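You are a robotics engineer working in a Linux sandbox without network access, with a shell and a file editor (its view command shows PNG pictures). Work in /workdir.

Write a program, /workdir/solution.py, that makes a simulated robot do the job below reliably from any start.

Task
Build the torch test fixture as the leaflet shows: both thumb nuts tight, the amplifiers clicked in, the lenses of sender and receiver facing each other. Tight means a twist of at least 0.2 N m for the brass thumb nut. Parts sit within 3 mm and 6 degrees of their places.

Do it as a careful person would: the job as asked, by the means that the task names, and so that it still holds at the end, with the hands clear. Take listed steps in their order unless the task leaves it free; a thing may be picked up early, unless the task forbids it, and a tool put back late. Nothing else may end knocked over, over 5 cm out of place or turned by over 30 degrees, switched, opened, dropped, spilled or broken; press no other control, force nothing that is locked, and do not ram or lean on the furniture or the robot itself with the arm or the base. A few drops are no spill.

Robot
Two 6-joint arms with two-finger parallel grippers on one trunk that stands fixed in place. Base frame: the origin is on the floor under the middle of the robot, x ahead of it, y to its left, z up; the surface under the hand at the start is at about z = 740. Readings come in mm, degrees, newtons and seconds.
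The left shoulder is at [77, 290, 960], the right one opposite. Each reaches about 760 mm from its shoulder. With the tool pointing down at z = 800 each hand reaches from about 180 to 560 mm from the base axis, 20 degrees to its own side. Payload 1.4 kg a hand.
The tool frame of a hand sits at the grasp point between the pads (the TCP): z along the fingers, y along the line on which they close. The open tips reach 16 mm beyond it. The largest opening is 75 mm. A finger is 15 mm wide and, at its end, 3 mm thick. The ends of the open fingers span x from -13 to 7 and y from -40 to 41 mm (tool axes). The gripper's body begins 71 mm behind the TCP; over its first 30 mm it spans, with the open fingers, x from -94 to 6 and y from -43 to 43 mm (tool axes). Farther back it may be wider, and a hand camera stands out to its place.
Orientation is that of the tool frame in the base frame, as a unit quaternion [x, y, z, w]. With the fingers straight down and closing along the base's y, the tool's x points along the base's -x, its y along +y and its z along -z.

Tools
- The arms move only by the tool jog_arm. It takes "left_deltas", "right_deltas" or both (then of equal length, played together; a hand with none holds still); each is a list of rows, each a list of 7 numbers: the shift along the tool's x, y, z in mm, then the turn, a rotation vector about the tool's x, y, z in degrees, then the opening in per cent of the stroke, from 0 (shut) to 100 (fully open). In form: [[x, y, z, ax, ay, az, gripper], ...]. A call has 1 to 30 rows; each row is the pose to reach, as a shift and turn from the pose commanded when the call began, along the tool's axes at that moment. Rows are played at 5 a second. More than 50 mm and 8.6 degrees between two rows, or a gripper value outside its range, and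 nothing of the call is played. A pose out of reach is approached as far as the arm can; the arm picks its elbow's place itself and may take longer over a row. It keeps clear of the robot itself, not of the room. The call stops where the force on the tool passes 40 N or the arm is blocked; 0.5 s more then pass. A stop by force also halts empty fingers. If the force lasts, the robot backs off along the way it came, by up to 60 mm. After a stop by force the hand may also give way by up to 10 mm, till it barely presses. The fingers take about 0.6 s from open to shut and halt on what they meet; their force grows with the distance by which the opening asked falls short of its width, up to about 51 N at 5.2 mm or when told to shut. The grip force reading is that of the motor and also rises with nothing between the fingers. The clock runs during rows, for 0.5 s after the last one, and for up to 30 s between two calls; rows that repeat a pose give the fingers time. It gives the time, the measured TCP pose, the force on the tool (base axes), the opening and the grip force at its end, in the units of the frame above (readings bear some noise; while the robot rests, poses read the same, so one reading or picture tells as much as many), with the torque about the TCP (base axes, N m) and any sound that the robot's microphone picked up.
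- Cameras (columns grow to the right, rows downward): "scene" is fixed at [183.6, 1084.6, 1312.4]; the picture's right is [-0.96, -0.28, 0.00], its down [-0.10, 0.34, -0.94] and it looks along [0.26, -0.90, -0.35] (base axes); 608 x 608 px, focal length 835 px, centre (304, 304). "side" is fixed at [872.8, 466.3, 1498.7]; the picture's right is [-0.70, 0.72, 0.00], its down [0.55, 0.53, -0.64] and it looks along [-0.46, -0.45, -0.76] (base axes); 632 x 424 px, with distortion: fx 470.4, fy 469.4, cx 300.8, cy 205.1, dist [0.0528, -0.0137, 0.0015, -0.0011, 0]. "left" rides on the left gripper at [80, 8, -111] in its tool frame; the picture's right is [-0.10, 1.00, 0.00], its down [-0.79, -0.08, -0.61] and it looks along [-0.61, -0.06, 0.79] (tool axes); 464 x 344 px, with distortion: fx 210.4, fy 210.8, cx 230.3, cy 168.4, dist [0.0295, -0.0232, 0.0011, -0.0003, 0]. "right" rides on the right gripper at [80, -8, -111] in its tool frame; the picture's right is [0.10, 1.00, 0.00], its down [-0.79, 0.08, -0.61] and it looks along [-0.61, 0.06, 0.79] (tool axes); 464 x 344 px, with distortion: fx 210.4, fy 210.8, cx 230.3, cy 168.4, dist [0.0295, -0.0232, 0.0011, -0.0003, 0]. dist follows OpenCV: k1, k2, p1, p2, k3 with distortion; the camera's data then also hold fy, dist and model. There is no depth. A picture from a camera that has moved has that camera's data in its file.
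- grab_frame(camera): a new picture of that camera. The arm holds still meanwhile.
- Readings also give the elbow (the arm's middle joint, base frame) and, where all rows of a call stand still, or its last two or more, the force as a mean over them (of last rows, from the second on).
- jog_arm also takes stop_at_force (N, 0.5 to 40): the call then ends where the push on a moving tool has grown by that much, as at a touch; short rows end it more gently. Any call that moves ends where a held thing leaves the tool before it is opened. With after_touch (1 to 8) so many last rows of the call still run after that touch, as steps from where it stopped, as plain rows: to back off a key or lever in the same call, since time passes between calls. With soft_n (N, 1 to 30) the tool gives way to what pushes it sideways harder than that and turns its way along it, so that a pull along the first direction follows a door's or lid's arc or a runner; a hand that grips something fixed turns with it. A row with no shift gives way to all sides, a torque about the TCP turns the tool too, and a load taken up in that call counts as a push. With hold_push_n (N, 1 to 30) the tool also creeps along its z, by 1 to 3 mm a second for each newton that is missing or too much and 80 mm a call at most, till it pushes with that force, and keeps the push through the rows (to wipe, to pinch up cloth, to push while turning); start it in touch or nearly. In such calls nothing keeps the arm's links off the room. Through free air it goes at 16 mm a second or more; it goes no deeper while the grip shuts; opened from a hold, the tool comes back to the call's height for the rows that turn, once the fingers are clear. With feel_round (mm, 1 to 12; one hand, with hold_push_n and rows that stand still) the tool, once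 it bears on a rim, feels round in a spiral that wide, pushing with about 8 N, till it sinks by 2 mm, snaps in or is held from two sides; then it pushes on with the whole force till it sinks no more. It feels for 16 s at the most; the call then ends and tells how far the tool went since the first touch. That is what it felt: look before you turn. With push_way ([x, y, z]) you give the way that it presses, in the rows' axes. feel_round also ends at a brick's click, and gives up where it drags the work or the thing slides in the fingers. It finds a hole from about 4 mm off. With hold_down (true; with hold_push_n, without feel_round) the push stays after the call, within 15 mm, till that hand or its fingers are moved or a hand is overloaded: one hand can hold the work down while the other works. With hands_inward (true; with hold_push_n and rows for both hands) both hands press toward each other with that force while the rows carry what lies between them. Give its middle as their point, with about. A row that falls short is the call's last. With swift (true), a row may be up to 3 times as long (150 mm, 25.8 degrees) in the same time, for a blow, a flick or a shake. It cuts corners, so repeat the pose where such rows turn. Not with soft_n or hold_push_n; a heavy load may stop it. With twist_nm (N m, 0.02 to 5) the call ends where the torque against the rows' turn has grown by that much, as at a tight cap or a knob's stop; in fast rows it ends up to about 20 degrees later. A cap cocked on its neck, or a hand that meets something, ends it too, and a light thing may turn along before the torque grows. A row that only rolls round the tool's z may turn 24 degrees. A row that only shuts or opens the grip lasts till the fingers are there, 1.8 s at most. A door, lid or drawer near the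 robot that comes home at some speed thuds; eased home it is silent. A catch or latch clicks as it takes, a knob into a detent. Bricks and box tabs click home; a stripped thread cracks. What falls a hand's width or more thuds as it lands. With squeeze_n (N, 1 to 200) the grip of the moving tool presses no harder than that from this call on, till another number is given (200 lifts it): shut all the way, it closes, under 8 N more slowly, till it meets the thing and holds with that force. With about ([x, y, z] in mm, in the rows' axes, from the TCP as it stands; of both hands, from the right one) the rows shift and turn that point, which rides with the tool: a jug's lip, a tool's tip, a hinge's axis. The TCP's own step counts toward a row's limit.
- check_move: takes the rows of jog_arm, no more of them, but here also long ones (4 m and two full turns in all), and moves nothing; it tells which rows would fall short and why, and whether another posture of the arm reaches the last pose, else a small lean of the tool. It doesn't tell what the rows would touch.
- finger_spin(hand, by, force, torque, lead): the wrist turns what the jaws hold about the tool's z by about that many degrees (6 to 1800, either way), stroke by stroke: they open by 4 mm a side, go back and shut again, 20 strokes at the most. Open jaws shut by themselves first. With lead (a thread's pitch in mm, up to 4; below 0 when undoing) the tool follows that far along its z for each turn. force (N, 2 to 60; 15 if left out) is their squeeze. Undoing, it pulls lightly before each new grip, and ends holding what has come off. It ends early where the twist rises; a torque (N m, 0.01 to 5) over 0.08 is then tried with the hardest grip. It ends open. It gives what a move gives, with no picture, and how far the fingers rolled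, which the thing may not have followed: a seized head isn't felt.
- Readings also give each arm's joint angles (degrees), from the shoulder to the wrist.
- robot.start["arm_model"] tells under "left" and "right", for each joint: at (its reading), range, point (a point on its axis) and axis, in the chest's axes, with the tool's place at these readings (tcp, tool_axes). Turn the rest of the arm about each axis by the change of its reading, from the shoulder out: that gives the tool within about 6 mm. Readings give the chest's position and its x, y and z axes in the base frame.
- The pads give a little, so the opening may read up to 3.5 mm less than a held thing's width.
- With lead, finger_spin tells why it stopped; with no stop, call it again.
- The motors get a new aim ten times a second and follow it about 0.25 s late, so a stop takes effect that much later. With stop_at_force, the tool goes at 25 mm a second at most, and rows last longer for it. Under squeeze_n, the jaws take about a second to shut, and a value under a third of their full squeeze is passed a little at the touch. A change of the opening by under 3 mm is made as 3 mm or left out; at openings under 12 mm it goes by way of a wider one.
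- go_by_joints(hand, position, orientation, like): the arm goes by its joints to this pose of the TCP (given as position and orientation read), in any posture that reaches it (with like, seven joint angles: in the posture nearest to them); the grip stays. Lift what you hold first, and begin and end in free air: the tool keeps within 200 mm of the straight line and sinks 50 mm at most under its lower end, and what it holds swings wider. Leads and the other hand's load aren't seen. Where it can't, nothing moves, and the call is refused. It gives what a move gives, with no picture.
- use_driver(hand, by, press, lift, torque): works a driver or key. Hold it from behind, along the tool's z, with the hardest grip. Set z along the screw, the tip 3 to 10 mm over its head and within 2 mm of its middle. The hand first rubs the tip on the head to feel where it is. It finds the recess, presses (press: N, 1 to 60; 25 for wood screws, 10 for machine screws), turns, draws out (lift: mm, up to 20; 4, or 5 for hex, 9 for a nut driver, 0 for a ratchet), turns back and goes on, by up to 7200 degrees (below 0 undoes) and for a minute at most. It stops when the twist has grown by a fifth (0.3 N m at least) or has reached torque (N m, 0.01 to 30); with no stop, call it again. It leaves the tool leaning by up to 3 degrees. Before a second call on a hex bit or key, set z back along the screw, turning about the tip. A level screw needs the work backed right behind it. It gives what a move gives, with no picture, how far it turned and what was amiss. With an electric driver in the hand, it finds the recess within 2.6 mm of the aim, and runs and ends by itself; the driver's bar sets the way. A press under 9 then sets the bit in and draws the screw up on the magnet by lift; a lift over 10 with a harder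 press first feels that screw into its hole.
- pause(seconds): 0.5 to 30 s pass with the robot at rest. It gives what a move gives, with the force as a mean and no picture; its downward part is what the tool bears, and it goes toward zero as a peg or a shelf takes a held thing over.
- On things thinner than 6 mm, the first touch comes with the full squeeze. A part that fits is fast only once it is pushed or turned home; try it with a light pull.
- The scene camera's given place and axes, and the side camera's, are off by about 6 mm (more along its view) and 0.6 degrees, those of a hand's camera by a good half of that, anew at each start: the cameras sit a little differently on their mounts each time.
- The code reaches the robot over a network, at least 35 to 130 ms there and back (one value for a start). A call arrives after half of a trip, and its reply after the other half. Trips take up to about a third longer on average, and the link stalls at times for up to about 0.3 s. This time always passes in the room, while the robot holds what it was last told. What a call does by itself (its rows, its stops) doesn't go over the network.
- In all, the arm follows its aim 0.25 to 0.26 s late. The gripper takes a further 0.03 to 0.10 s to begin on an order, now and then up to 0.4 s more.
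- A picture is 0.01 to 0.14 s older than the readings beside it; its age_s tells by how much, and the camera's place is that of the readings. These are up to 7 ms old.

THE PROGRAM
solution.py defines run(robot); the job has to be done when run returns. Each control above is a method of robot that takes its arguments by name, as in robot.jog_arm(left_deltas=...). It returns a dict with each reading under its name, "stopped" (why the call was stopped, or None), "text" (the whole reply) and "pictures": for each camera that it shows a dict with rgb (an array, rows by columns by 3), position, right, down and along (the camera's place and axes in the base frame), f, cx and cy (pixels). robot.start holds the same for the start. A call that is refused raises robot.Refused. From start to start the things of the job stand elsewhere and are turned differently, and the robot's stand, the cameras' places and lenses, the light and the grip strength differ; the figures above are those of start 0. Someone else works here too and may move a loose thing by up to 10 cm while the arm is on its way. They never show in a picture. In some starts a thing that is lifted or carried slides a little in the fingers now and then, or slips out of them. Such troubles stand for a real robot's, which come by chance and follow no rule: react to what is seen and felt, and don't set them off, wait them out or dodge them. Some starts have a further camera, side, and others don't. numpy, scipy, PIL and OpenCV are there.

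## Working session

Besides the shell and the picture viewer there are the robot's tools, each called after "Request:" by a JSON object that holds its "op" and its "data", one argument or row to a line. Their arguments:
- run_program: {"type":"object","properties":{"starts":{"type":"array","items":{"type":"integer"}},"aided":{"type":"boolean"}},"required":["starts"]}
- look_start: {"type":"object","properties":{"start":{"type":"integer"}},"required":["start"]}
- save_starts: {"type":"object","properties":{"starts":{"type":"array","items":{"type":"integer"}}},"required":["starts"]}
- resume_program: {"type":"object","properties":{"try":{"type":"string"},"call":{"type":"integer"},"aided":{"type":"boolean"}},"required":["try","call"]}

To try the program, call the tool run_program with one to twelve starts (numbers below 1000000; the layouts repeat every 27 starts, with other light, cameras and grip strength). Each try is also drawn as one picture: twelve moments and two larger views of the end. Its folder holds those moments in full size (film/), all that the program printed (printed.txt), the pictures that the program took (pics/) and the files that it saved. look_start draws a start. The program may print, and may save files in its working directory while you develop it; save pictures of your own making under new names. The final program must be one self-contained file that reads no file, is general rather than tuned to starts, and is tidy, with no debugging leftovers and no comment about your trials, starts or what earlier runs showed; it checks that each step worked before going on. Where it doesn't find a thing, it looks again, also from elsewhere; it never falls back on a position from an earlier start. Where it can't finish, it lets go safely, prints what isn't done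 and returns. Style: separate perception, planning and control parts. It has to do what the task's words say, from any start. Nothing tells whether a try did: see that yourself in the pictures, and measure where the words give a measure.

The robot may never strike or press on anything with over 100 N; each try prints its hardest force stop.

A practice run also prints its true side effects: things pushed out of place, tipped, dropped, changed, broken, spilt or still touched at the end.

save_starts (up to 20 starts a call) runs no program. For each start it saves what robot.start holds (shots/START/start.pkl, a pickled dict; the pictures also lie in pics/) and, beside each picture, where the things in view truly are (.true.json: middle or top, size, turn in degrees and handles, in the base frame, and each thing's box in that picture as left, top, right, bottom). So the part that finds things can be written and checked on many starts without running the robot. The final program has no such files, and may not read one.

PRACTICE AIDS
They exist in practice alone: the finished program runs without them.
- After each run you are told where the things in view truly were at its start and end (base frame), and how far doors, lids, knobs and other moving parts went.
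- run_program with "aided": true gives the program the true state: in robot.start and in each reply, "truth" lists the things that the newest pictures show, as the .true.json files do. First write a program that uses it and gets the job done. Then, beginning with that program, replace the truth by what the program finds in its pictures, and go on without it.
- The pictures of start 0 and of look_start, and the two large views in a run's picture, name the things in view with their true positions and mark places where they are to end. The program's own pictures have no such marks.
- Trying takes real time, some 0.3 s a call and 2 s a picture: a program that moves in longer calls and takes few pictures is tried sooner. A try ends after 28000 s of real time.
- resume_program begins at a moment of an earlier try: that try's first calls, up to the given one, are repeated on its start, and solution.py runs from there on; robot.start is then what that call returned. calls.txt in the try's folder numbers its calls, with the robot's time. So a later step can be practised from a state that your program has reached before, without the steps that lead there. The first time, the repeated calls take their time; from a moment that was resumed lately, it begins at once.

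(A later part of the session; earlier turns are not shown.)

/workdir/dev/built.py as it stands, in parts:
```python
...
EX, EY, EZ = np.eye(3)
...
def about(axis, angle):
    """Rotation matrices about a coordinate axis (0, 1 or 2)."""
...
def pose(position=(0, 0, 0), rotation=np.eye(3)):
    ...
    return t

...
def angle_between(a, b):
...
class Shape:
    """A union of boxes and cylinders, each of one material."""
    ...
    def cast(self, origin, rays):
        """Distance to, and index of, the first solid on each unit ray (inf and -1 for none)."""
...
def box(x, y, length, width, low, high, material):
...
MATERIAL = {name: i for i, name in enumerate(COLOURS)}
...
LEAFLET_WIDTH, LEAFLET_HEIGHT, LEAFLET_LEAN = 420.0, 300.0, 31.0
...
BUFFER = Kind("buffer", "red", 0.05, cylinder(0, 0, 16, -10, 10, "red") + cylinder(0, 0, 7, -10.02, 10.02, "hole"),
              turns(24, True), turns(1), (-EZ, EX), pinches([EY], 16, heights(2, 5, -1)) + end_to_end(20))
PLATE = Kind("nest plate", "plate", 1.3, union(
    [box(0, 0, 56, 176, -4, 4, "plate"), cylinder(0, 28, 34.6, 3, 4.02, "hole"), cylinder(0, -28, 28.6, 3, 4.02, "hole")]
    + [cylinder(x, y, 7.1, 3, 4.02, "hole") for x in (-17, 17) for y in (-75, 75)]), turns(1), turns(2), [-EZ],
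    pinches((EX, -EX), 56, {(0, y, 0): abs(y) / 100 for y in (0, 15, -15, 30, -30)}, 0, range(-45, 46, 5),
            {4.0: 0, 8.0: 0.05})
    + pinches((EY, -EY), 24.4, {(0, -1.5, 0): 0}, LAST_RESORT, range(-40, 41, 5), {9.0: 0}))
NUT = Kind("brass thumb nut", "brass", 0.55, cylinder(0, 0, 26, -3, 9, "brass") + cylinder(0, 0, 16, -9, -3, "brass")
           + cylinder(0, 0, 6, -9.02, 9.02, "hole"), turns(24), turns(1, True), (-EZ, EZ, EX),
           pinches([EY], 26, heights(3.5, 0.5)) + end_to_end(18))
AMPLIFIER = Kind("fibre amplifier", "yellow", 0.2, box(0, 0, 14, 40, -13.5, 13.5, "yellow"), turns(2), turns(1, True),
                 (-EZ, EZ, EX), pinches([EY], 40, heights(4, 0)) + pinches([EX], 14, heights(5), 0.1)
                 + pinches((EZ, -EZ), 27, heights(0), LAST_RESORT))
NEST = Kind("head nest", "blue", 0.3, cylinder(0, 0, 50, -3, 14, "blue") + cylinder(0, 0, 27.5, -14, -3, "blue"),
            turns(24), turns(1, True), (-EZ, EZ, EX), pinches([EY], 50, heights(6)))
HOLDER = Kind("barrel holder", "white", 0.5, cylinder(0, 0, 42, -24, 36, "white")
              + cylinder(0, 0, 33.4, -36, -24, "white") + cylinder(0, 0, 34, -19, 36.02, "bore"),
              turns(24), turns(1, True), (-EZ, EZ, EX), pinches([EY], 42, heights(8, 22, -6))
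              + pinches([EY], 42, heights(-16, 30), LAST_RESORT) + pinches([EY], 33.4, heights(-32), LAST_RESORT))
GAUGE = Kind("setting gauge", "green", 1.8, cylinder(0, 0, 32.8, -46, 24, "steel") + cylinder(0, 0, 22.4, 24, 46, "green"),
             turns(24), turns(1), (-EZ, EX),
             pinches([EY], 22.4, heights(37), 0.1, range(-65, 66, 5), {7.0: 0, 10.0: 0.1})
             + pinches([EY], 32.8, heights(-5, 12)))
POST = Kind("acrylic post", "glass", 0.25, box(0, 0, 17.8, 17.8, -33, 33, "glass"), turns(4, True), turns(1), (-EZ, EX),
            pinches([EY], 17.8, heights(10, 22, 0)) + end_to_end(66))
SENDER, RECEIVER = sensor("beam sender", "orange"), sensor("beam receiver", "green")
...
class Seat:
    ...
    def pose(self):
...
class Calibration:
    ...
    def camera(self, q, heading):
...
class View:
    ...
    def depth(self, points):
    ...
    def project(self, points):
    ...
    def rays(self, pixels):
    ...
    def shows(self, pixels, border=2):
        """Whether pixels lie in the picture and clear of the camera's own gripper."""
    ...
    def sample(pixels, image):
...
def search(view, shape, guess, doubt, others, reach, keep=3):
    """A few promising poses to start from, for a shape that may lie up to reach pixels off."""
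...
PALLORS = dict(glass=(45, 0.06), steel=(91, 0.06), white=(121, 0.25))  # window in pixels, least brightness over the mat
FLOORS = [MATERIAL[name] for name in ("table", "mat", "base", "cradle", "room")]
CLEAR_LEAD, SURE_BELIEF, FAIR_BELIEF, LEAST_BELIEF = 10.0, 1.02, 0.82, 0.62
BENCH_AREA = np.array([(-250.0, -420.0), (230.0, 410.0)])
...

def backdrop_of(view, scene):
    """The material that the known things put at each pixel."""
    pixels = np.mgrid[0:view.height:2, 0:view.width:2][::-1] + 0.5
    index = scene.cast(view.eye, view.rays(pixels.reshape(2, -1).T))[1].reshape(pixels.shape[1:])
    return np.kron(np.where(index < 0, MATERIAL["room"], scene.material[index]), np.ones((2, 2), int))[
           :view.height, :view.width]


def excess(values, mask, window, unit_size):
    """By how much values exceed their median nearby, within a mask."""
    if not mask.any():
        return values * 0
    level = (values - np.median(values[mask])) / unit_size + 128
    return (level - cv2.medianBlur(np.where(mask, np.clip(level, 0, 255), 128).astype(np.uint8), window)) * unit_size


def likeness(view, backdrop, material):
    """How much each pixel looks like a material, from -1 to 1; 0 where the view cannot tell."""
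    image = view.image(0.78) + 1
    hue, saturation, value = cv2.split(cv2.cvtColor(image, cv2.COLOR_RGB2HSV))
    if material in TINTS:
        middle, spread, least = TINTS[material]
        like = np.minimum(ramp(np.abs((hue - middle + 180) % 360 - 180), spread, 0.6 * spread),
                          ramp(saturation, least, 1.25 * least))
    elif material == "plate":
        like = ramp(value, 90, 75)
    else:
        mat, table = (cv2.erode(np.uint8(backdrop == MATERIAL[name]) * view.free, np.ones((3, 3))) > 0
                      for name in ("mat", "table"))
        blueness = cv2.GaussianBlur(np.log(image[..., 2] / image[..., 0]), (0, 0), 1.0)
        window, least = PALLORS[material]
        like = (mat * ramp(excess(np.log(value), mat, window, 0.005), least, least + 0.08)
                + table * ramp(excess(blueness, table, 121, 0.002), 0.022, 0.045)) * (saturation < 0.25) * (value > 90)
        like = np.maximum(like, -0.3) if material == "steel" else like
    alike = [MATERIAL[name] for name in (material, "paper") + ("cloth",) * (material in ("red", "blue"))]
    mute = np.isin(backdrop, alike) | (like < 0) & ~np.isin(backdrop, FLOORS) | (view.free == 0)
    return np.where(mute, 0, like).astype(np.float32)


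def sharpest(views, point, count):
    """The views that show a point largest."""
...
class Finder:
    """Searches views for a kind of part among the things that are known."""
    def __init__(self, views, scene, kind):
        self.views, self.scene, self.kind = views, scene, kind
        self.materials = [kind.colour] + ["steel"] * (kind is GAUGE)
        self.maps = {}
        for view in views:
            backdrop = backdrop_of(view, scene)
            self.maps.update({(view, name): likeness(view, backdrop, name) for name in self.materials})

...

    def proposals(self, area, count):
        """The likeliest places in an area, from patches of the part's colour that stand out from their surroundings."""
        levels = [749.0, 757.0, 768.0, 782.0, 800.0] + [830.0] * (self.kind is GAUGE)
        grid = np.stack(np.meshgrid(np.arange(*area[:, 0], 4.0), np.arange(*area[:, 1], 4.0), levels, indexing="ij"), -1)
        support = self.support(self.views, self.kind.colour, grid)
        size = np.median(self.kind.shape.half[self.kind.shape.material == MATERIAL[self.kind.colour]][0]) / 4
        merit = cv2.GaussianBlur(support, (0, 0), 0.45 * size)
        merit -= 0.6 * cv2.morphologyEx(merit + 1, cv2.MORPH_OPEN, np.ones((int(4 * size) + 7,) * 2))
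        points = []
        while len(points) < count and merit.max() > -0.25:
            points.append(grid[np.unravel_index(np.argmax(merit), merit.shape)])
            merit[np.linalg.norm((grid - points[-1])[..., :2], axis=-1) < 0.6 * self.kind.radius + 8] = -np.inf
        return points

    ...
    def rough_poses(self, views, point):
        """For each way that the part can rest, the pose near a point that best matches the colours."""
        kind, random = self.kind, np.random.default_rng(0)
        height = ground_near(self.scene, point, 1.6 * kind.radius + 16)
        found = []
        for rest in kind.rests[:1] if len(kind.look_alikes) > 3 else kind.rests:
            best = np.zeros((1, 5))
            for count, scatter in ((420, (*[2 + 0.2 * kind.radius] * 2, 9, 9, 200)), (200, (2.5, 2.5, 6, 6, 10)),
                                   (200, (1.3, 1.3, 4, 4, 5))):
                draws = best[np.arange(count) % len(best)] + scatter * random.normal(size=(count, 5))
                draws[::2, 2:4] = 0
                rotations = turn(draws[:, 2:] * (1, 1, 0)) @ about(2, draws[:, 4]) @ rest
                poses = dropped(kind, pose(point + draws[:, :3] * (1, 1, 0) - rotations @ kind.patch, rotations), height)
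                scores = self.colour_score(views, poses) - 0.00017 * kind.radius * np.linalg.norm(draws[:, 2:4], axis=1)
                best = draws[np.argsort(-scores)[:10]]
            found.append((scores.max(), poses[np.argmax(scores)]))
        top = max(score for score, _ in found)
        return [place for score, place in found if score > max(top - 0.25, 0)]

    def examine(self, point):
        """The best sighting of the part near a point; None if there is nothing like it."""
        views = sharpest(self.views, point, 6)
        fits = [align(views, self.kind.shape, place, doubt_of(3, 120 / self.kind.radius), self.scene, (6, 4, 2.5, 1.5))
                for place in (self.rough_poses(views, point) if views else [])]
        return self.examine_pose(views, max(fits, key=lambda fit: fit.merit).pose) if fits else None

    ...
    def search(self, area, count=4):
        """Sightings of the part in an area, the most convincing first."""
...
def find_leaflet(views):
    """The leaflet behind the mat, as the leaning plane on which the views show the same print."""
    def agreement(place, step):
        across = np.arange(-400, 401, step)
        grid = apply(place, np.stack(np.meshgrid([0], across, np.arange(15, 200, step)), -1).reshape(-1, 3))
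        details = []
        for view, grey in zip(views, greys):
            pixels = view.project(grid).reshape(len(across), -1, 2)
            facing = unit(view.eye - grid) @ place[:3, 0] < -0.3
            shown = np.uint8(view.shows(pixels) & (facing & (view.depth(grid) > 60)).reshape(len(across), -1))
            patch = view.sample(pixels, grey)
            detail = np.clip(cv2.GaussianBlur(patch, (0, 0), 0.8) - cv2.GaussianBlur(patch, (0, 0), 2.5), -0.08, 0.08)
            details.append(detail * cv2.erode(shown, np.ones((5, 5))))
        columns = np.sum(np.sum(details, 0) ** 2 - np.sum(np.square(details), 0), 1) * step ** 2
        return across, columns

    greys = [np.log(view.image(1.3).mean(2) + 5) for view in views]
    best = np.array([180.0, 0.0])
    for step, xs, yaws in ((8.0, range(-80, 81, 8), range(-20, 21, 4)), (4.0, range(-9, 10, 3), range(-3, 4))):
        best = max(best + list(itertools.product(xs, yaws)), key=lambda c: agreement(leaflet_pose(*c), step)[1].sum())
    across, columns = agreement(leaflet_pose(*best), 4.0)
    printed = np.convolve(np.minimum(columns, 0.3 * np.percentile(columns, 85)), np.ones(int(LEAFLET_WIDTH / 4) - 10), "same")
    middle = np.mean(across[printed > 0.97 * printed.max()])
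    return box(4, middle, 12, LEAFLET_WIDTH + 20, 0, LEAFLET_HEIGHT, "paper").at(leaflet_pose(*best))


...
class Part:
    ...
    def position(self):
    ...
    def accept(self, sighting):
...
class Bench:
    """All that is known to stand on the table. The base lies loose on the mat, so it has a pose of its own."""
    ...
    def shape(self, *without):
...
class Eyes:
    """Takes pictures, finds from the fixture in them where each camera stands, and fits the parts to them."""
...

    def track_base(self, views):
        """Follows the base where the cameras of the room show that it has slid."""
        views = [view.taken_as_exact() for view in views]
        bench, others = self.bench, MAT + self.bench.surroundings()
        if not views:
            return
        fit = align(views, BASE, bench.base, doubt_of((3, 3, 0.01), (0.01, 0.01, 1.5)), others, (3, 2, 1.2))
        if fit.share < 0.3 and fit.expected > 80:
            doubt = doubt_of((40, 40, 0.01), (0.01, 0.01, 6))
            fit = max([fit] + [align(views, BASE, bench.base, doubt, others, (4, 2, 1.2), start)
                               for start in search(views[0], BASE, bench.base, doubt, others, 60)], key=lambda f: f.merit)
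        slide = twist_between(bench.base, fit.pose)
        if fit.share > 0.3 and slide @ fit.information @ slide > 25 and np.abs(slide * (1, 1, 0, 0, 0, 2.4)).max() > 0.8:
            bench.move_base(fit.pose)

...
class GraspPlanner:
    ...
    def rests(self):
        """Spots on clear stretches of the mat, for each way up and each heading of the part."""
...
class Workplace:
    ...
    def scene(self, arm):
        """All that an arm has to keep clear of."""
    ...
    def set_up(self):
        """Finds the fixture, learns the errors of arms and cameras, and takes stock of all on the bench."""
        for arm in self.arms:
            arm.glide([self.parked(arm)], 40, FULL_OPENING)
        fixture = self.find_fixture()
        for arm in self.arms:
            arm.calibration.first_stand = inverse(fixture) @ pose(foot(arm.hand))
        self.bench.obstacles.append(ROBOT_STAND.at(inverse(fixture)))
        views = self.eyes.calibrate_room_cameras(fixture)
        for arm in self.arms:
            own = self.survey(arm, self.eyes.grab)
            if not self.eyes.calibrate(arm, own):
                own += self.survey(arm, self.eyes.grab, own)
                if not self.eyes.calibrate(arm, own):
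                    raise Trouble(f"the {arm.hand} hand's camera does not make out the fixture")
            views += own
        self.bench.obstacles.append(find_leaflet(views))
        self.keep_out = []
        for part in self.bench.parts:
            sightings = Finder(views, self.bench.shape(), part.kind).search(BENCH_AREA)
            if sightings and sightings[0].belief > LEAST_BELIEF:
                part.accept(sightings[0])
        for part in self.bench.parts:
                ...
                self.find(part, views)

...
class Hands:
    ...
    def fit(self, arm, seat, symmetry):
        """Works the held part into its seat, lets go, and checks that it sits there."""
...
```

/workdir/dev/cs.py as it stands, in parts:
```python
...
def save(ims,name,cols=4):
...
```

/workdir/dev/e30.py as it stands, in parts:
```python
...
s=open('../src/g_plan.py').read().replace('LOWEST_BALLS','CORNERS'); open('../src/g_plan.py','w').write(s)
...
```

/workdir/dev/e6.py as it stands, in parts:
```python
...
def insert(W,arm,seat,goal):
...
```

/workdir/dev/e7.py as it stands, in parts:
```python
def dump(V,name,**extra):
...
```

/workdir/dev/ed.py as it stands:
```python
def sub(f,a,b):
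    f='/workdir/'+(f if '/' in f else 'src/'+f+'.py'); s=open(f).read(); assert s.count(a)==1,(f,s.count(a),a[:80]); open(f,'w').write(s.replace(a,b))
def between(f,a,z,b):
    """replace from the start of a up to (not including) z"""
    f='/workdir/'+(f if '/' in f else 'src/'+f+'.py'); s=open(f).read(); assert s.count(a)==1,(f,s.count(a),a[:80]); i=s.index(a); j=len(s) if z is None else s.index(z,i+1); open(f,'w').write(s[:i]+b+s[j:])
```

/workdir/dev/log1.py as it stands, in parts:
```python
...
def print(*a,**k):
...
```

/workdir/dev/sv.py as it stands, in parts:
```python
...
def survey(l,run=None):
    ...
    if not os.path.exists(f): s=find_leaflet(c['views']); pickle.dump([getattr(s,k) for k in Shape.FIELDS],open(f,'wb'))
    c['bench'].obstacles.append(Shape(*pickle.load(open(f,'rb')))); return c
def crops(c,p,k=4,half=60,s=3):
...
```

View /workdir/v/t7.png

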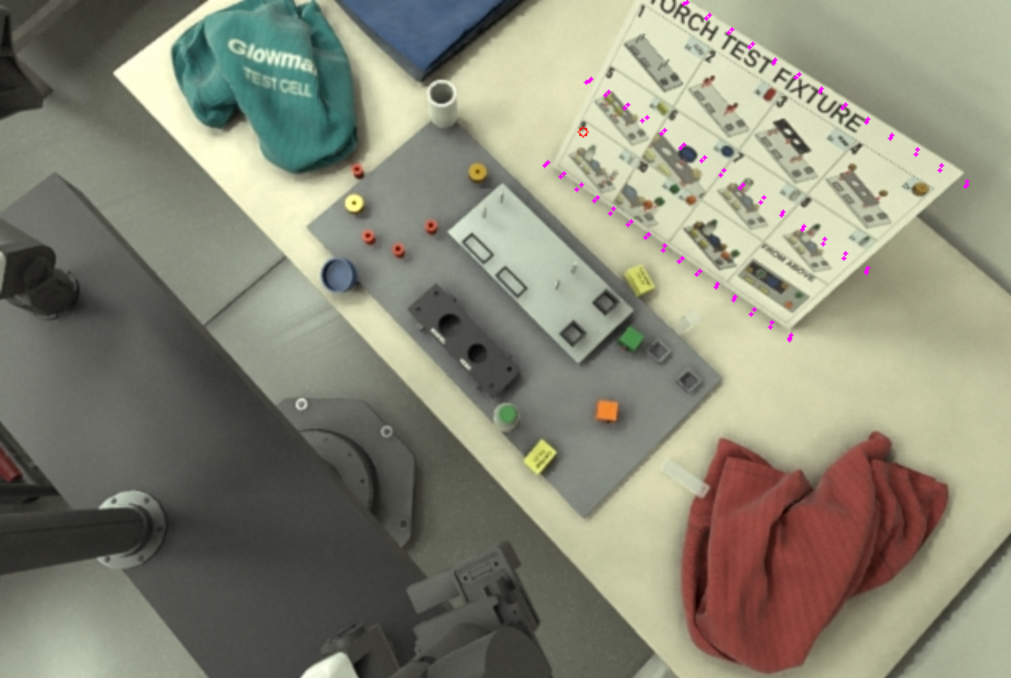

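```bash
cd /workdir && export OMP_NUM_THREADS=1 && python3 - <<'E'
import sys; sys.path.insert(0,'dev')
from ed import *
sub('e_find','return box(4, middle, 12, LEAFLET_WIDTH + 20','return box(78, middle, 160, LEAFLET_WIDTH + 20')
between('i_workplace','''        for part in self.bench.parts:
            sightings = Finder(''','''        for part in self.bench.parts:
            if part.lost or''','''        self.eyes.take_stock(views)
''')
sub('f_eyes','''    def track_base(self''','''    def take_stock(self, views):
        """Looks for all parts; sure sightings count first, as they may explain doubtful ones away."""
        for least, part in itertools.product((SURE_BELIEF, LEAST_BELIEF), self.bench.parts):
            sightings = Finder(views, self.bench.shape(), part.kind).search(BENCH_AREA) if part.lost else []
            if sightings and sightings[0].belief > least:
                part.accept(sightings[0])

    def track_base(self''')
sub('dev/sv.py',"""c['bench'].obstacles.append(Shape(*pickle.load(open(f,'rb')))); return c""","""s=Shape(*pickle.load(open(f,'rb')))
    if s.half[0,0]<10: s.centre=s.centre+74*s.axes[:,:,0]; s.half=s.half+[[74,0,0]]
    c['bench'].obstacles.append(s); return c""")
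E
cat > dev/det.py <<'E'
from sv import *
import time,types,sys
nm=lambda k:k.name.split()[-1][:4]
def work(l):
    t0=time.time(); c=survey(l); B=Bench(); B.obstacles=c['bench'].obstacles
    Eyes.take_stock(types.SimpleNamespace(bench=B),c['views'])
    o=f'{l:2d}'; used=set()
    for t in c['truth']:
        p0=np.array(t['centre'])-c['F']; m=[p for p in B.parts if p.kind.name==t['name'] and not p.lost and p not in used and np.linalg.norm(p.position-p0)<12]
        if not m: o+=f" MISS {t['name'].split()[-1]}{p0.round()}T{t['tilt']}"; continue
        p=m[0]; used.add(p); tilt=angle_between(p.pose[:3,2],EZ); dt=abs(tilt-t['tilt']); dt=min(dt,abs(180-tilt-t['tilt'])) if p.kind in(BUFFER,POST) else dt
        if p.belief<SURE_BELIEF or dt>12: o+=f" {nm(p.kind)}(b{p.belief:.2f} l{p.lead:.0f}{f' T{tilt:.0f}/%d'%t['tilt'] if dt>12 else ''})"
    for p in B.parts:
        if not p.lost and p not in used: o+=f' FALSE {nm(p.kind)}{p.position.round()}b{p.belief:.2f}'
    pickle.dump([(p.kind.name,p.pose,p.lost,p.belief) for p in B.parts],open(f'/workdir/dev/det_{l}.pkl','wb'))
    return o+f' t={time.time()-t0:.0f}'
if __name__=='__main__':
    import multiprocessing as mp
    print('\n'.join(mp.Pool(2).map(work,[int(a) for a in sys.argv[1:]] or range(27),1)))
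E
time python3 dev/det.py
```

```text
 0 hold(b0.91 l44) post(b0.91 linf) nut(b1.01 l9) t=43
 1 buff(b0.88 linf) t=38
 2 nut(b1.03 l10 T0/90) t=30
 3 t=30
 4 send(b1.20 l3 T90/0) t=36
 5 hold(b0.82 l40) t=32
 6 MISS buffer[-214.   87.  750.]T0 hold(b0.96 l91) send(b0.75 l12) t=45
 7 hold(b0.82 l51) MISS gauge[142. -58. 777.]T60 MISS post[-200. -304.  773.]T0 FALSE post[123. -57. 761.]b0.74 t=39
 8 hold(b0.96 l53) gaug(b0.78 linf) post(b0.91 linf) t=39
 9 rece(b1.07 l1 T178/0) t=36
10 t=35
11 hold(b0.99 l49) send(b1.16 l8 T173/67) rece(b0.88 l1 T73/27) t=45
12 hold(b1.01 l46) post(b0.77 linf) nut(b1.01 l19 T83/51) t=36
13 buff(b1.01 linf) buff(b0.96 linf) buff(b0.98 linf) t=35
14 post(b0.95 linf) t=33
15 gaug(b1.02 linf) t=34
16 t=33
17 t=33
18 hold(b0.67 l6) t=31
19 send(b1.35 l8 T87/0) post(b0.75 linf) t=32
20 buff(b1.14 linf T13/0) hold(b1.00 l90) t=39
21 buff(b0.93 linf) hold(b0.87 l71) t=41
22 t=31
23 gaug(b0.85 linf) ampl(b0.95 l59) t=33
24 t=32
25 hold(b0.94 l59) send(b1.15 l1 T98/0) t=35
26 send(b0.95 l5 T100/67) rece(b0.97 l2 T91/0) t=32
real	8m4.682s
user	14m59.709s
sys	0m47.719s
```

```bash
cd /workdir && sed -n 150,294p src/d_vision.py
```

```text
    strength = peaks_of(slope)
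    best = np.argmax(np.sqrt(strength) * np.exp(-0.5 * (offsets[1:-1] / reach) ** 2), 1)
    rows = np.arange(len(edges))
    before, top, after = (slope[rows, best + k] for k in range(3))
    fine = 0.25 * (after - before) / np.maximum(2 * top - before - after, 1e-6)
    edges.found = pixels + normal * (offsets[best + 1] + np.clip(fine, -0.25, 0.25))[:, None]
    edges.weight = np.clip((strength[rows, best] - 0.15) / 0.85, 0, 1)
    return edges


def edge_jacobian(edges, gradient, centre):
    return np.c_[gradient, np.radians(np.cross(edges.points - centre, gradient))]


def edge_equations(view, edges, centre, scale):
    """Normal equations for the twist (mm, degrees about centre) that takes the edges to where they were found.

    Blur and shadow make an outline look a little fat or thin all round, which is allowed for."""
    pixels, normal, gradient = edge_normals(view, edges)
    error = np.sum((edges.found - pixels) * normal, 1)
    weight = edges.weight / (1 + (error / scale) ** 2) ** 2
    columns = np.c_[edge_jacobian(edges, gradient, centre), error]
    swelling = weight @ columns
    products = columns.T * weight @ columns - np.outer(swelling, swelling) / (weight.sum() + (scale / SWELL) ** 2)
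    return products[:6, :6] / scale ** 2, products[:6, 6] / scale ** 2, weight


@dataclass
class Fit:
    """A pose found in pictures, what the edges tell about it, and how many of those expected were seen."""
    pose: np.ndarray
    information: np.ndarray
    seen: float
    expected: int

    @property
    def share(self):
        return self.seen / (self.expected + 5)

    @property
    def merit(self):
        return self.seen - 0.25 * self.expected


def align(views, shape, guess, doubt, others=None, reaches=(6, 4, 2.5, 1.5), start=None, spacing=3.0, creases=False):
    """Move a shape from its guessed pose until its edges lie on those in the views.

    Each view may be off by its own doubt, so each gets a slack of its own."""
    current, trust = guess if start is None else start, np.linalg.inv(doubt)
    slack = np.zeros((len(views), 6))
    levers = [carry_over(guess[:3, 3] - view.eye) for view in views]
    give = [lever @ view.doubt @ lever.T for lever, view in zip(levers, views)]
    for reach in reaches:
        places = [nudged(current, s) for s in slack]
        edges = [visible_edges(view, shape.at(place), others, spacing, creases) for view, place in zip(views, places)]
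        matched = [match_edges(view, e, reach).moved(inverse(place)) for view, e, place in zip(views, edges, places)]
        for _ in range(2):
            terms, seen = [], 0.0
            for view, edges, s, g in zip(views, matched, slack, give):
                place = nudged(current, s)
                matrix, vector, weight = edge_equations(view, edges.moved(place), place[:3, 3], 0.45 + 0.33 * reach)
                softened = np.linalg.inv(np.eye(6) + matrix @ g)
                terms.append((softened @ matrix, softened @ (vector + matrix @ s)))
                seen += weight.sum()
            information = sum(matrix for matrix, _ in terms)
            step = np.linalg.solve(information + trust,
                                   sum(vector for _, vector in terms) - trust @ twist_between(guess, current))
            slack = np.array([g @ (vector - matrix @ step) for g, (matrix, vector) in zip(give, terms)])
            current = nudged(current, step)
    return Fit(current, information, seen, sum(map(len, matched)))


def search(view, shape, guess, doubt, others, reach, keep=3):
    """A few promising poses to start from, for a shape that may lie up to reach pixels off."""
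    edges = visible_edges(view, shape.at(guess), others, 7.0)
    if len(edges) < 10:
        return [guess]
    pixels, normal, gradient = edge_normals(view, edges)
    offsets, slope = edge_profiles(view, edges, pixels, normal, reach)
    strength = np.clip(peaks_of(slope), 0, 1).astype(np.float32)
    jacobian, root = edge_jacobian(edges, gradient, guess[:3, 3]), np.linalg.cholesky(doubt)
    random, rows = np.random.default_rng(0), np.arange(len(edges))
    best = np.zeros((1, 6))
    for scatter, blur, count in ((1.2, 3.0, 3000), (0.3, 1.8, 1200), (0.12, 1.0, 1200)):
        smooth = cv2.GaussianBlur(strength, (0, 1), 2 * blur) * 5 * blur
        draws = best[np.arange(count) % len(best)] + scatter * random.normal(size=(count, 6))
        columns = np.round((draws @ root.T @ jacobian.T - offsets[1]) * 2).astype(int)
        inside = (columns >= 0) & (columns < smooth.shape[1])
        score = np.sum(np.minimum(smooth, 1)[rows, columns * inside] * inside, 1) - 0.5 * np.sum(draws ** 2, 1)
        best = draws[np.argsort(-score)[:24]]
    return [nudged(guess, root @ draw) for draw in best[::len(best) // keep]]


def locate_camera(view, landmarks, others, doubt):
    """Where the camera stands, from the landmarks in its picture; the fit's pose is the camera's."""
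    origin = pose(view.eye)
    shape, exact = landmarks.at(inverse(origin)), view.taken_as_exact()
    blur = view.focal[0] * (np.sqrt(np.trace(doubt[:3, :3])) / 250 + np.radians(np.sqrt(np.trace(doubt[3:, 3:]))))
    starts = search(exact, shape, origin, doubt, others, min(int(2.2 * blur), 45)) if blur > 3.5 else [origin]
    fit = max((align([exact], shape, origin, doubt, others, (5, 3, 1.5), start, 4.0) for start in starts),
              key=lambda f: f.seen)
    return replace(fit, pose=origin @ inverse(fit.pose) @ view.pose)


def silhouette(view, centres, radii, margin):
    """The pixels that the hull of some balls covers, grown by a margin in mm."""
    angle = np.radians(np.arange(0, 360, 45))
    ring = np.c_[np.cos(angle), np.sin(angle)] @ view.pose[:3, :2].T
    points = (centres[:, None] + ring * (radii + margin)[:, None, None]).reshape(-1, 3)
    pixels = view.project(points[view.depth(points) > 25])
    mask = np.zeros((view.height, view.width), np.uint8)
    if len(pixels) > 2:
        cv2.fillConvexPoly(mask, cv2.convexHull(np.round(pixels * 16).astype(np.int32)), 255, cv2.LINE_AA, 4)
    return mask


def mat_balance(view, scene):
    """The gains that make the mat a neutral grey in this camera, or None if too little of it shows."""
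    pixels = np.mgrid[4:view.width:8, 4:view.height:8].reshape(2, -1).T.astype(float)
    index = scene.cast(view.eye, view.rays(pixels))[1]
    on_mat = pixels[(index >= 0) & (scene.material[index] == MATERIAL["mat"]) & view.shows(pixels)]
    return 110 / np.median(view.sample(on_mat, view.raw), 0) if len(on_mat) > 60 else None


TIP_BLUR = np.array([0.3, 0.0, 2.4])  # the thin, rounded tips look this much shorter than they are


def find_mount(views, mount, opening):
    """Where a hand's camera truly sits in the tool's frame, from the fingertips that all its pictures show."""
    view = copy.copy(views[0])
    view.pose = mount
    backdrop = np.percentile([v.raw.mean(2) for v in views], 70, axis=0).astype(np.float32)
    slopes, shifts = [], []
    for side in (1, -1):
        balls = (FINGERTIP[:, :3] + opening / 2 * EY) * (1, side, 1)
        apex = balls[3]
        u, v = np.round(view.project(apex)).astype(int)
        template = 255 - silhouette(view, balls, FINGERTIP[:, 3], 0.3)[v - 8:v + 20, u - 12:u + 12].astype(np.float32)
        match = cv2.matchTemplate(backdrop[v - 24:v + 36, u - 28:u + 28], template, cv2.TM_CCOEFF_NORMED)
        _, quality, _, best = cv2.minMaxLoc(cv2.resize(match, None, fx=8, fy=8, interpolation=cv2.INTER_CUBIC))
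        if quality < 0.6:
            return None
        shifts.append((np.array(best) + 0.5) / 8 - 16.5)
        slopes.append((view.project(apex - np.eye(3)) - view.project(apex)).T)
    return shifted(mount, np.linalg.lstsq(np.concatenate(slopes), np.concatenate(shifts), rcond=None)[0] - TIP_BLUR)
```

```bash
cd /workdir && export OMP_NUM_THREADS=1 && cd dev && python3 - <<'E'
from sv import *
ims=[]
c=survey(6); ims+=crops(c,(-214,87,750),4,50,3); print(c['F'],[(np.array(t['centre'])-c['F']).round() for t in c['truth'] if t['name']=='buffer'])
print([(n,p[:3,3].round()) for n,p,l,b in pickle.load(open('det_6.pkl','rb')) if n=='buffer' and p is not None])
c=survey(7); ims+=crops(c,(142,-58,777),4,50,3)+crops(c,(-200,-304,773),4,50,3)
save(ims,'t7.png',4)
E
grep -n "lost\|find\|SET UP" ../runs/020_start87/log.txt | head
```

```text
[410. 110.   0.] [array([-217.,  241.,  747.]), array([-214.,   87.,  750.]), array([  1., 161., 758.]), array([ 52., 284., 758.])]
[('buffer', array([ 52., 285., 758.])), ('buffer', array([  1., 161., 758.])), ('buffer', array([-217.,  242.,  748.]))]
5: find.. buff
13: find.. hold
34:SET UP 215.7 (scene side) | wall 420 cpu 69 rob 91 pic 18/27
```

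View /workdir/v/t7.png

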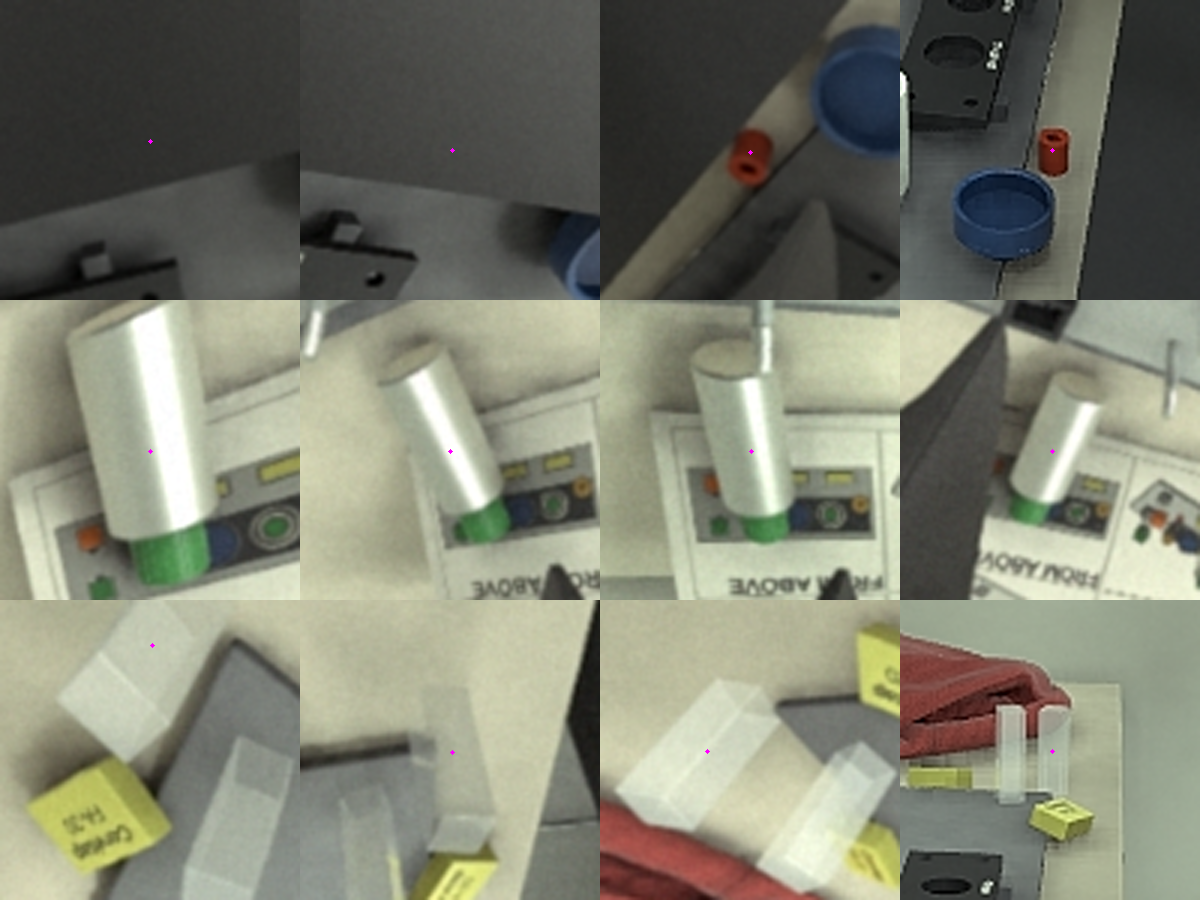

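```bash
cd /workdir && export OMP_NUM_THREADS=1 && python3 - <<'E'
import sys; sys.path.insert(0,'dev')
from ed import *
sub('e_find','("table", "mat", "base", "cradle", "room")]','("table", "mat", "base", "cradle", "room", "paper")]')
between('e_find','def backdrop_of','def excess','''def backdrop_of(view, scene):
    """The material that the known things put at each pixel, and their distance from the camera."""
    pixels = np.mgrid[0:view.height:2, 0:view.width:2][::-1] + 0.5
    distance, index = scene.cast(view.eye, view.rays(pixels.reshape(2, -1).T))
    return [np.kron(values.reshape(pixels.shape[1:]), np.ones((2, 2), values.dtype))[:view.height, :view.width]
            for values in (np.where(index < 0, MATERIAL["room"], scene.material[index]), np.float32(distance.clip(0, 9e3)))]


''')
sub('e_find','''[MATERIAL[name] for name in (material, "paper") + ("cloth",) * (material in ("red", "blue"))]''','''[MATERIAL[material]] + [MATERIAL["cloth"]] * (material in ("red", "blue"))''')
between('e_find','''        self.maps = {}
''','''    def proposals''','''        self.maps, self.ranges = {}, {}
        for view in views:
            backdrop, self.ranges[view] = backdrop_of(view, scene)
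            self.maps.update({(view, name): likeness(view, backdrop, name) for name in self.materials})

    def sees(self, view, points, pixels):
        """Whether points are in a view and not behind a known thing."""
        unhidden = np.linalg.norm(points - view.eye, axis=-1) < view.sample(pixels, self.ranges[view]) + 15
        return view.shows(pixels) & (view.depth(points) > 40) & unhidden

    def support(self, views, material, points):
        """How well the views agree that there is a material at each point."""
        votes = np.array([view.sample(pixels, self.maps[view, material]) * self.sees(view, points, pixels)
                          for view, pixels in ((view, view.project(points)) for view in views)])
        return votes.sum(0) / (np.abs(votes).sum(0) + 0.7)

''')
sub('e_find','''        support = self.support(self.views, self.kind.colour, grid)
''','''        on_paper = self.scene[self.scene.material == MATERIAL["paper"]].distance(grid) < 4
        support = np.where(on_paper, -1, self.support(self.views, self.kind.colour, grid))
''')
sub('e_find','''        views = sharpest(self.views, point, 6)
        fits''','''        views = sharpest([view for view in self.views if self.sees(view, point, view.project(point))], point, 6)
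        fits''')
sub('e_find','''        for rest in kind.rests[:1] if len(kind.look_alikes) > 3 else kind.rests:
''','''        leaning = [about(1, 55)] * (kind in (GAUGE, POST, HOLDER))
        for rest in kind.rests[:1] if len(kind.look_alikes) > 3 else kind.rests + leaning:
''')
E
grep -n backdrop_of dev/*.py src/*.py | cut -c1-100; time python3 dev/det.py
```

```text
dev/built.py:961:def backdrop_of(view, scene):
dev/built.py:1097:            backdrop = backdrop_of(view, scene)
src/e_find.py:16:def backdrop_of(view, scene):
src/e_find.py:152:            backdrop, self.ranges[view] = backdrop_of(view, scene)
 0 hold(b0.91 l44) post(b0.92 linf) nut(b1.01 l9) ampl(b1.16 l23 T96/80) t=42
 1 buff(b0.88 linf) t=36
 2 nut(b1.13 l1 T139/90) t=30
 3 t=29
 4 buff(b0.84 linf) send(b1.20 l3 T90/0) rece(b1.06 l1 T91/0) t=34
 5 hold(b0.82 l40) t=31
 6 buff(b0.86 linf) MISS holder[-125.  141.  784.]T0 MISS gauge[ 126. -116.  756.]T90 post(b0.96 linf) MISS receiver[-87. -75. 761.]T0 FALSE gaug[-85. -42. 765.]b1.05 t=45
 7 MISS holder[-12. 211. 784.]T0 gaug(b0.93 linf) MISS post[-200. -304.  773.]T0 FALSE post[ -6. 220. 781.]b1.03 t=41
 8 hold(b0.96 l53) gaug(b0.78 linf) post(b0.91 linf) t=39
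 9 nut(b1.00 l4 T0/180) t=38
10 t=29
11 hold(b0.99 l49) send(b1.37 l2 T112/67) t=37
12 hold(b1.00 l50) post(b0.78 linf) nut(b1.01 l17 T81/51) t=38
13 buff(b0.97 linf T17/0) buff(b1.01 linf) t=33
14 post(b0.93 linf) t=34
15 t=34
16 t=33
17 t=36
18 hold(b0.89 l98) t=36
19 send(b1.35 l8 T87/0) post(b0.75 linf) t=36
20 buff(b1.11 linf T14/0) hold(b1.00 l90) nut(b0.98 l13 T158/90) t=44
21 buff(b0.92 linf) hold(b0.87 l71) t=47
22 t=36
23 MISS holder[115. 194. 764.]T81 gaug(b0.87 linf) ampl(b0.94 l59) FALSE hold[111. 202. 772.]b0.74 t=46
24 send(b1.37 l5 T116/67) t=36
25 hold(b0.94 l59) send(b1.15 l1 T98/0) t=39
26 send(b1.16 l3 T20/67) t=34
real	8m23.601s
user	15m32.253s
sys	0m51.455s
```

```bash
cd /workdir && export OMP_NUM_THREADS=1 && python3 - <<'E'
import sys; sys.path.insert(0,'dev')
from ed import *
sub('e_find','''        on_paper = self.scene[self.scene.material == MATERIAL["paper"]].distance(grid) < 4
        support = np.where(on_paper, -1, self.support(self.views, self.kind.colour, grid))
''','''        support = np.where(self.leaflet.distance(grid) < 4, -1, self.support(self.views, self.kind.colour, grid))
''')
sub('e_find','''        self.maps, self.ranges = {}, {}
''','''        self.leaflet, self.maps, self.ranges = scene[scene.material == MATERIAL["paper"]], {}, {}
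''')
sub('e_find','''[about(1, 55)] * (kind in (GAUGE, POST, HOLDER))''','''[about(1, 55)] * (kind in (GAUGE, POST, HOLDER) and bool(self.leaflet.distance(point) < 35))''')
sub('f_eyes','''as they may explain doubtful ones away."""
        for least, part in itertools.product((SURE_BELIEF, LEAST_BELIEF), self.bench.parts):
''','''as they may explain doubtful ones away."""
        rounds = itertools.product((SURE_BELIEF, LEAST_BELIEF), self.bench.parts)
        for least, part in sorted(rounds, key=lambda pair: pair[1].kind is POST):
''')
E
time python3 dev/det.py 6 7 23 12; cd dev; python3 - <<'E'
from sv import *
ims=[]
c=survey(23); ims+=crops(c,(115,194,764),4,60,2)
c=survey(5); t=[t for t in c['truth'] if 'holder' in t['name']][0]; ims+=crops(c,np.array(t['centre'])-c['F'],4,60,2)
c=survey(7); ims+=crops(c,(-12,211,784),4,60,2)
c=survey(19); ims+=crops(c,(-62,-345,752),4,60,2)
save(ims,'t7.png',4)
E
```

```text
 6 buff(b0.86 linf) MISS holder[-125.  141.  784.]T0 MISS gauge[ 126. -116.  756.]T90 post(b0.96 linf) MISS receiver[-87. -75. 761.]T0 FALSE gaug[-85. -42. 765.]b1.05 t=48
 7 hold(b0.82 l51) gaug(b0.93 linf) MISS post[-200. -304.  773.]T0 t=41
23 hold(b0.76 l10) gaug(b0.97 linf) ampl(b0.94 l59) t=40
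12 hold(b1.00 l50) post(b0.78 linf) nut(b1.01 l17 T81/51) t=40
real	1m29.018s
user	2m41.122s
sys	0m7.305s
```

View /workdir/v/t7.png

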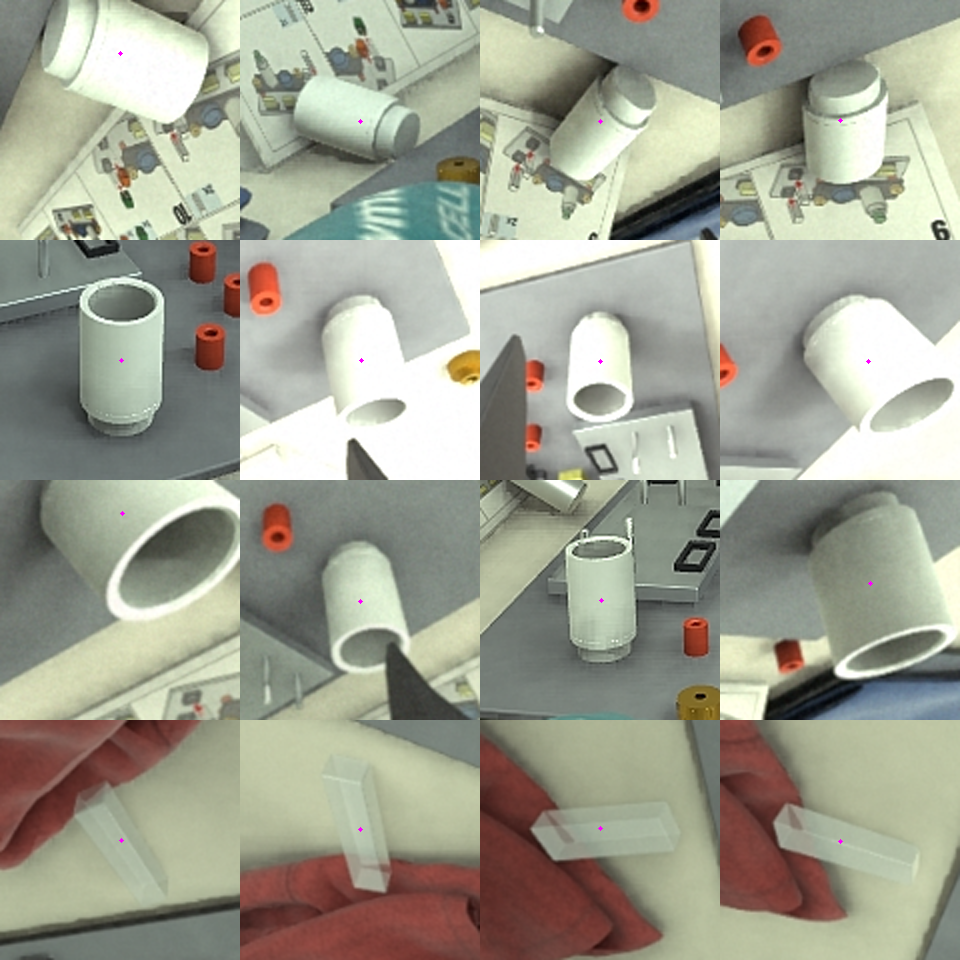

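```bash
cd /workdir/dev && export OMP_NUM_THREADS=1 && python3 - <<'E'
from sv import *
c=survey(6); B=Bench(); B.obstacles=c['bench'].obstacles; print(B.obstacles[-1].centre)
for p,(n,P,l,b) in zip(B.parts,pickle.load(open('det_6.pkl','rb'))):
    if p.kind in(PLATE,NEST,SENDER,AMPLIFIER,NUT,BUFFER) and not l: p.pose,p.lost=P,False
for k in (GAUGE,HOLDER,RECEIVER):
    F=Finder(c['views'],B.shape(),k); print(k.name,[p.round() for p in F.proposals(BENCH_AREA,4)])
    for s in F.search(BENCH_AREA): print('   ',s.fit.pose[:3,3].round(),round(angle_between(s.fit.pose[:3,2],EZ)),'b %.2f share %.2f merit %.0f'%(s.belief,s.fit.share,s.fit.merit),len(s.views))
print([(v.camera,v.located) for v in c['views']])
save(crops(c,(126,-116,756),4,60,2)+crops(c,(-125,141,784),4,60,2)+crops(c,(-85,-55,765),4,60,2),'t7.png',4)
E
```

```text
[[316.5  21.5 828.4]]
setting gauge [array([-86., -80., 768.]), array([ 162., -116.,  768.]), array([-146.,   28.,  768.]), array([-142.,  -16.,  757.])]
    [-85. -42. 765.] 87 b 1.05 share 0.21 merit -13 6
    [ 128. -116.  756.] 90 b 0.82 share 0.43 merit 57 6
    [-109.   -2.  781.] 91 b 0.37 share 0.07 merit -37 3
    [-124.    5.  785.] 90 b 0.35 share 0.05 merit -82 6
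barrel holder [array([ 106., -112.,  768.]), array([ 142., -112.,  757.]), array([138.,  48., 749.]), array([-126.,   88.,  749.])]
    [ 110. -111.  772.] 177 b 0.44 share 0.16 merit -19 6
    [ 140. -106.  772.] 57 b 0.41 share 0.17 merit -28 6
    [-136.  118.  791.] 94 b 0.31 share 0.09 merit -57 6
    [149.  28. 776.] 54 b 0.21 share 0.10 merit -51 6
beam receiver [array([-86., -80., 768.]), array([ 162., -116.,  768.]), array([-94., -60., 757.]), array([-146.,   28.,  768.])]
    [-85. -78. 761.] 0 b 1.12 share 0.43 merit 41 6
    [-85. -78. 761.] 0 b 1.12 share 0.43 merit 40 6
[('scene', np.True_), ('side', np.True_), ('left', np.True_), ('left', np.True_), ('left', np.True_), ('left', np.True_), ('left', np.False_), ('left', np.True_), ('left', np.True_), ('left', np.True_), ('right', np.True_), ('right', np.True_), ('right', np.True_), ('right', np.True_), ('right', np.True_), ('right', np.True_), ('right', np.True_), ('right', np.True_)]
```

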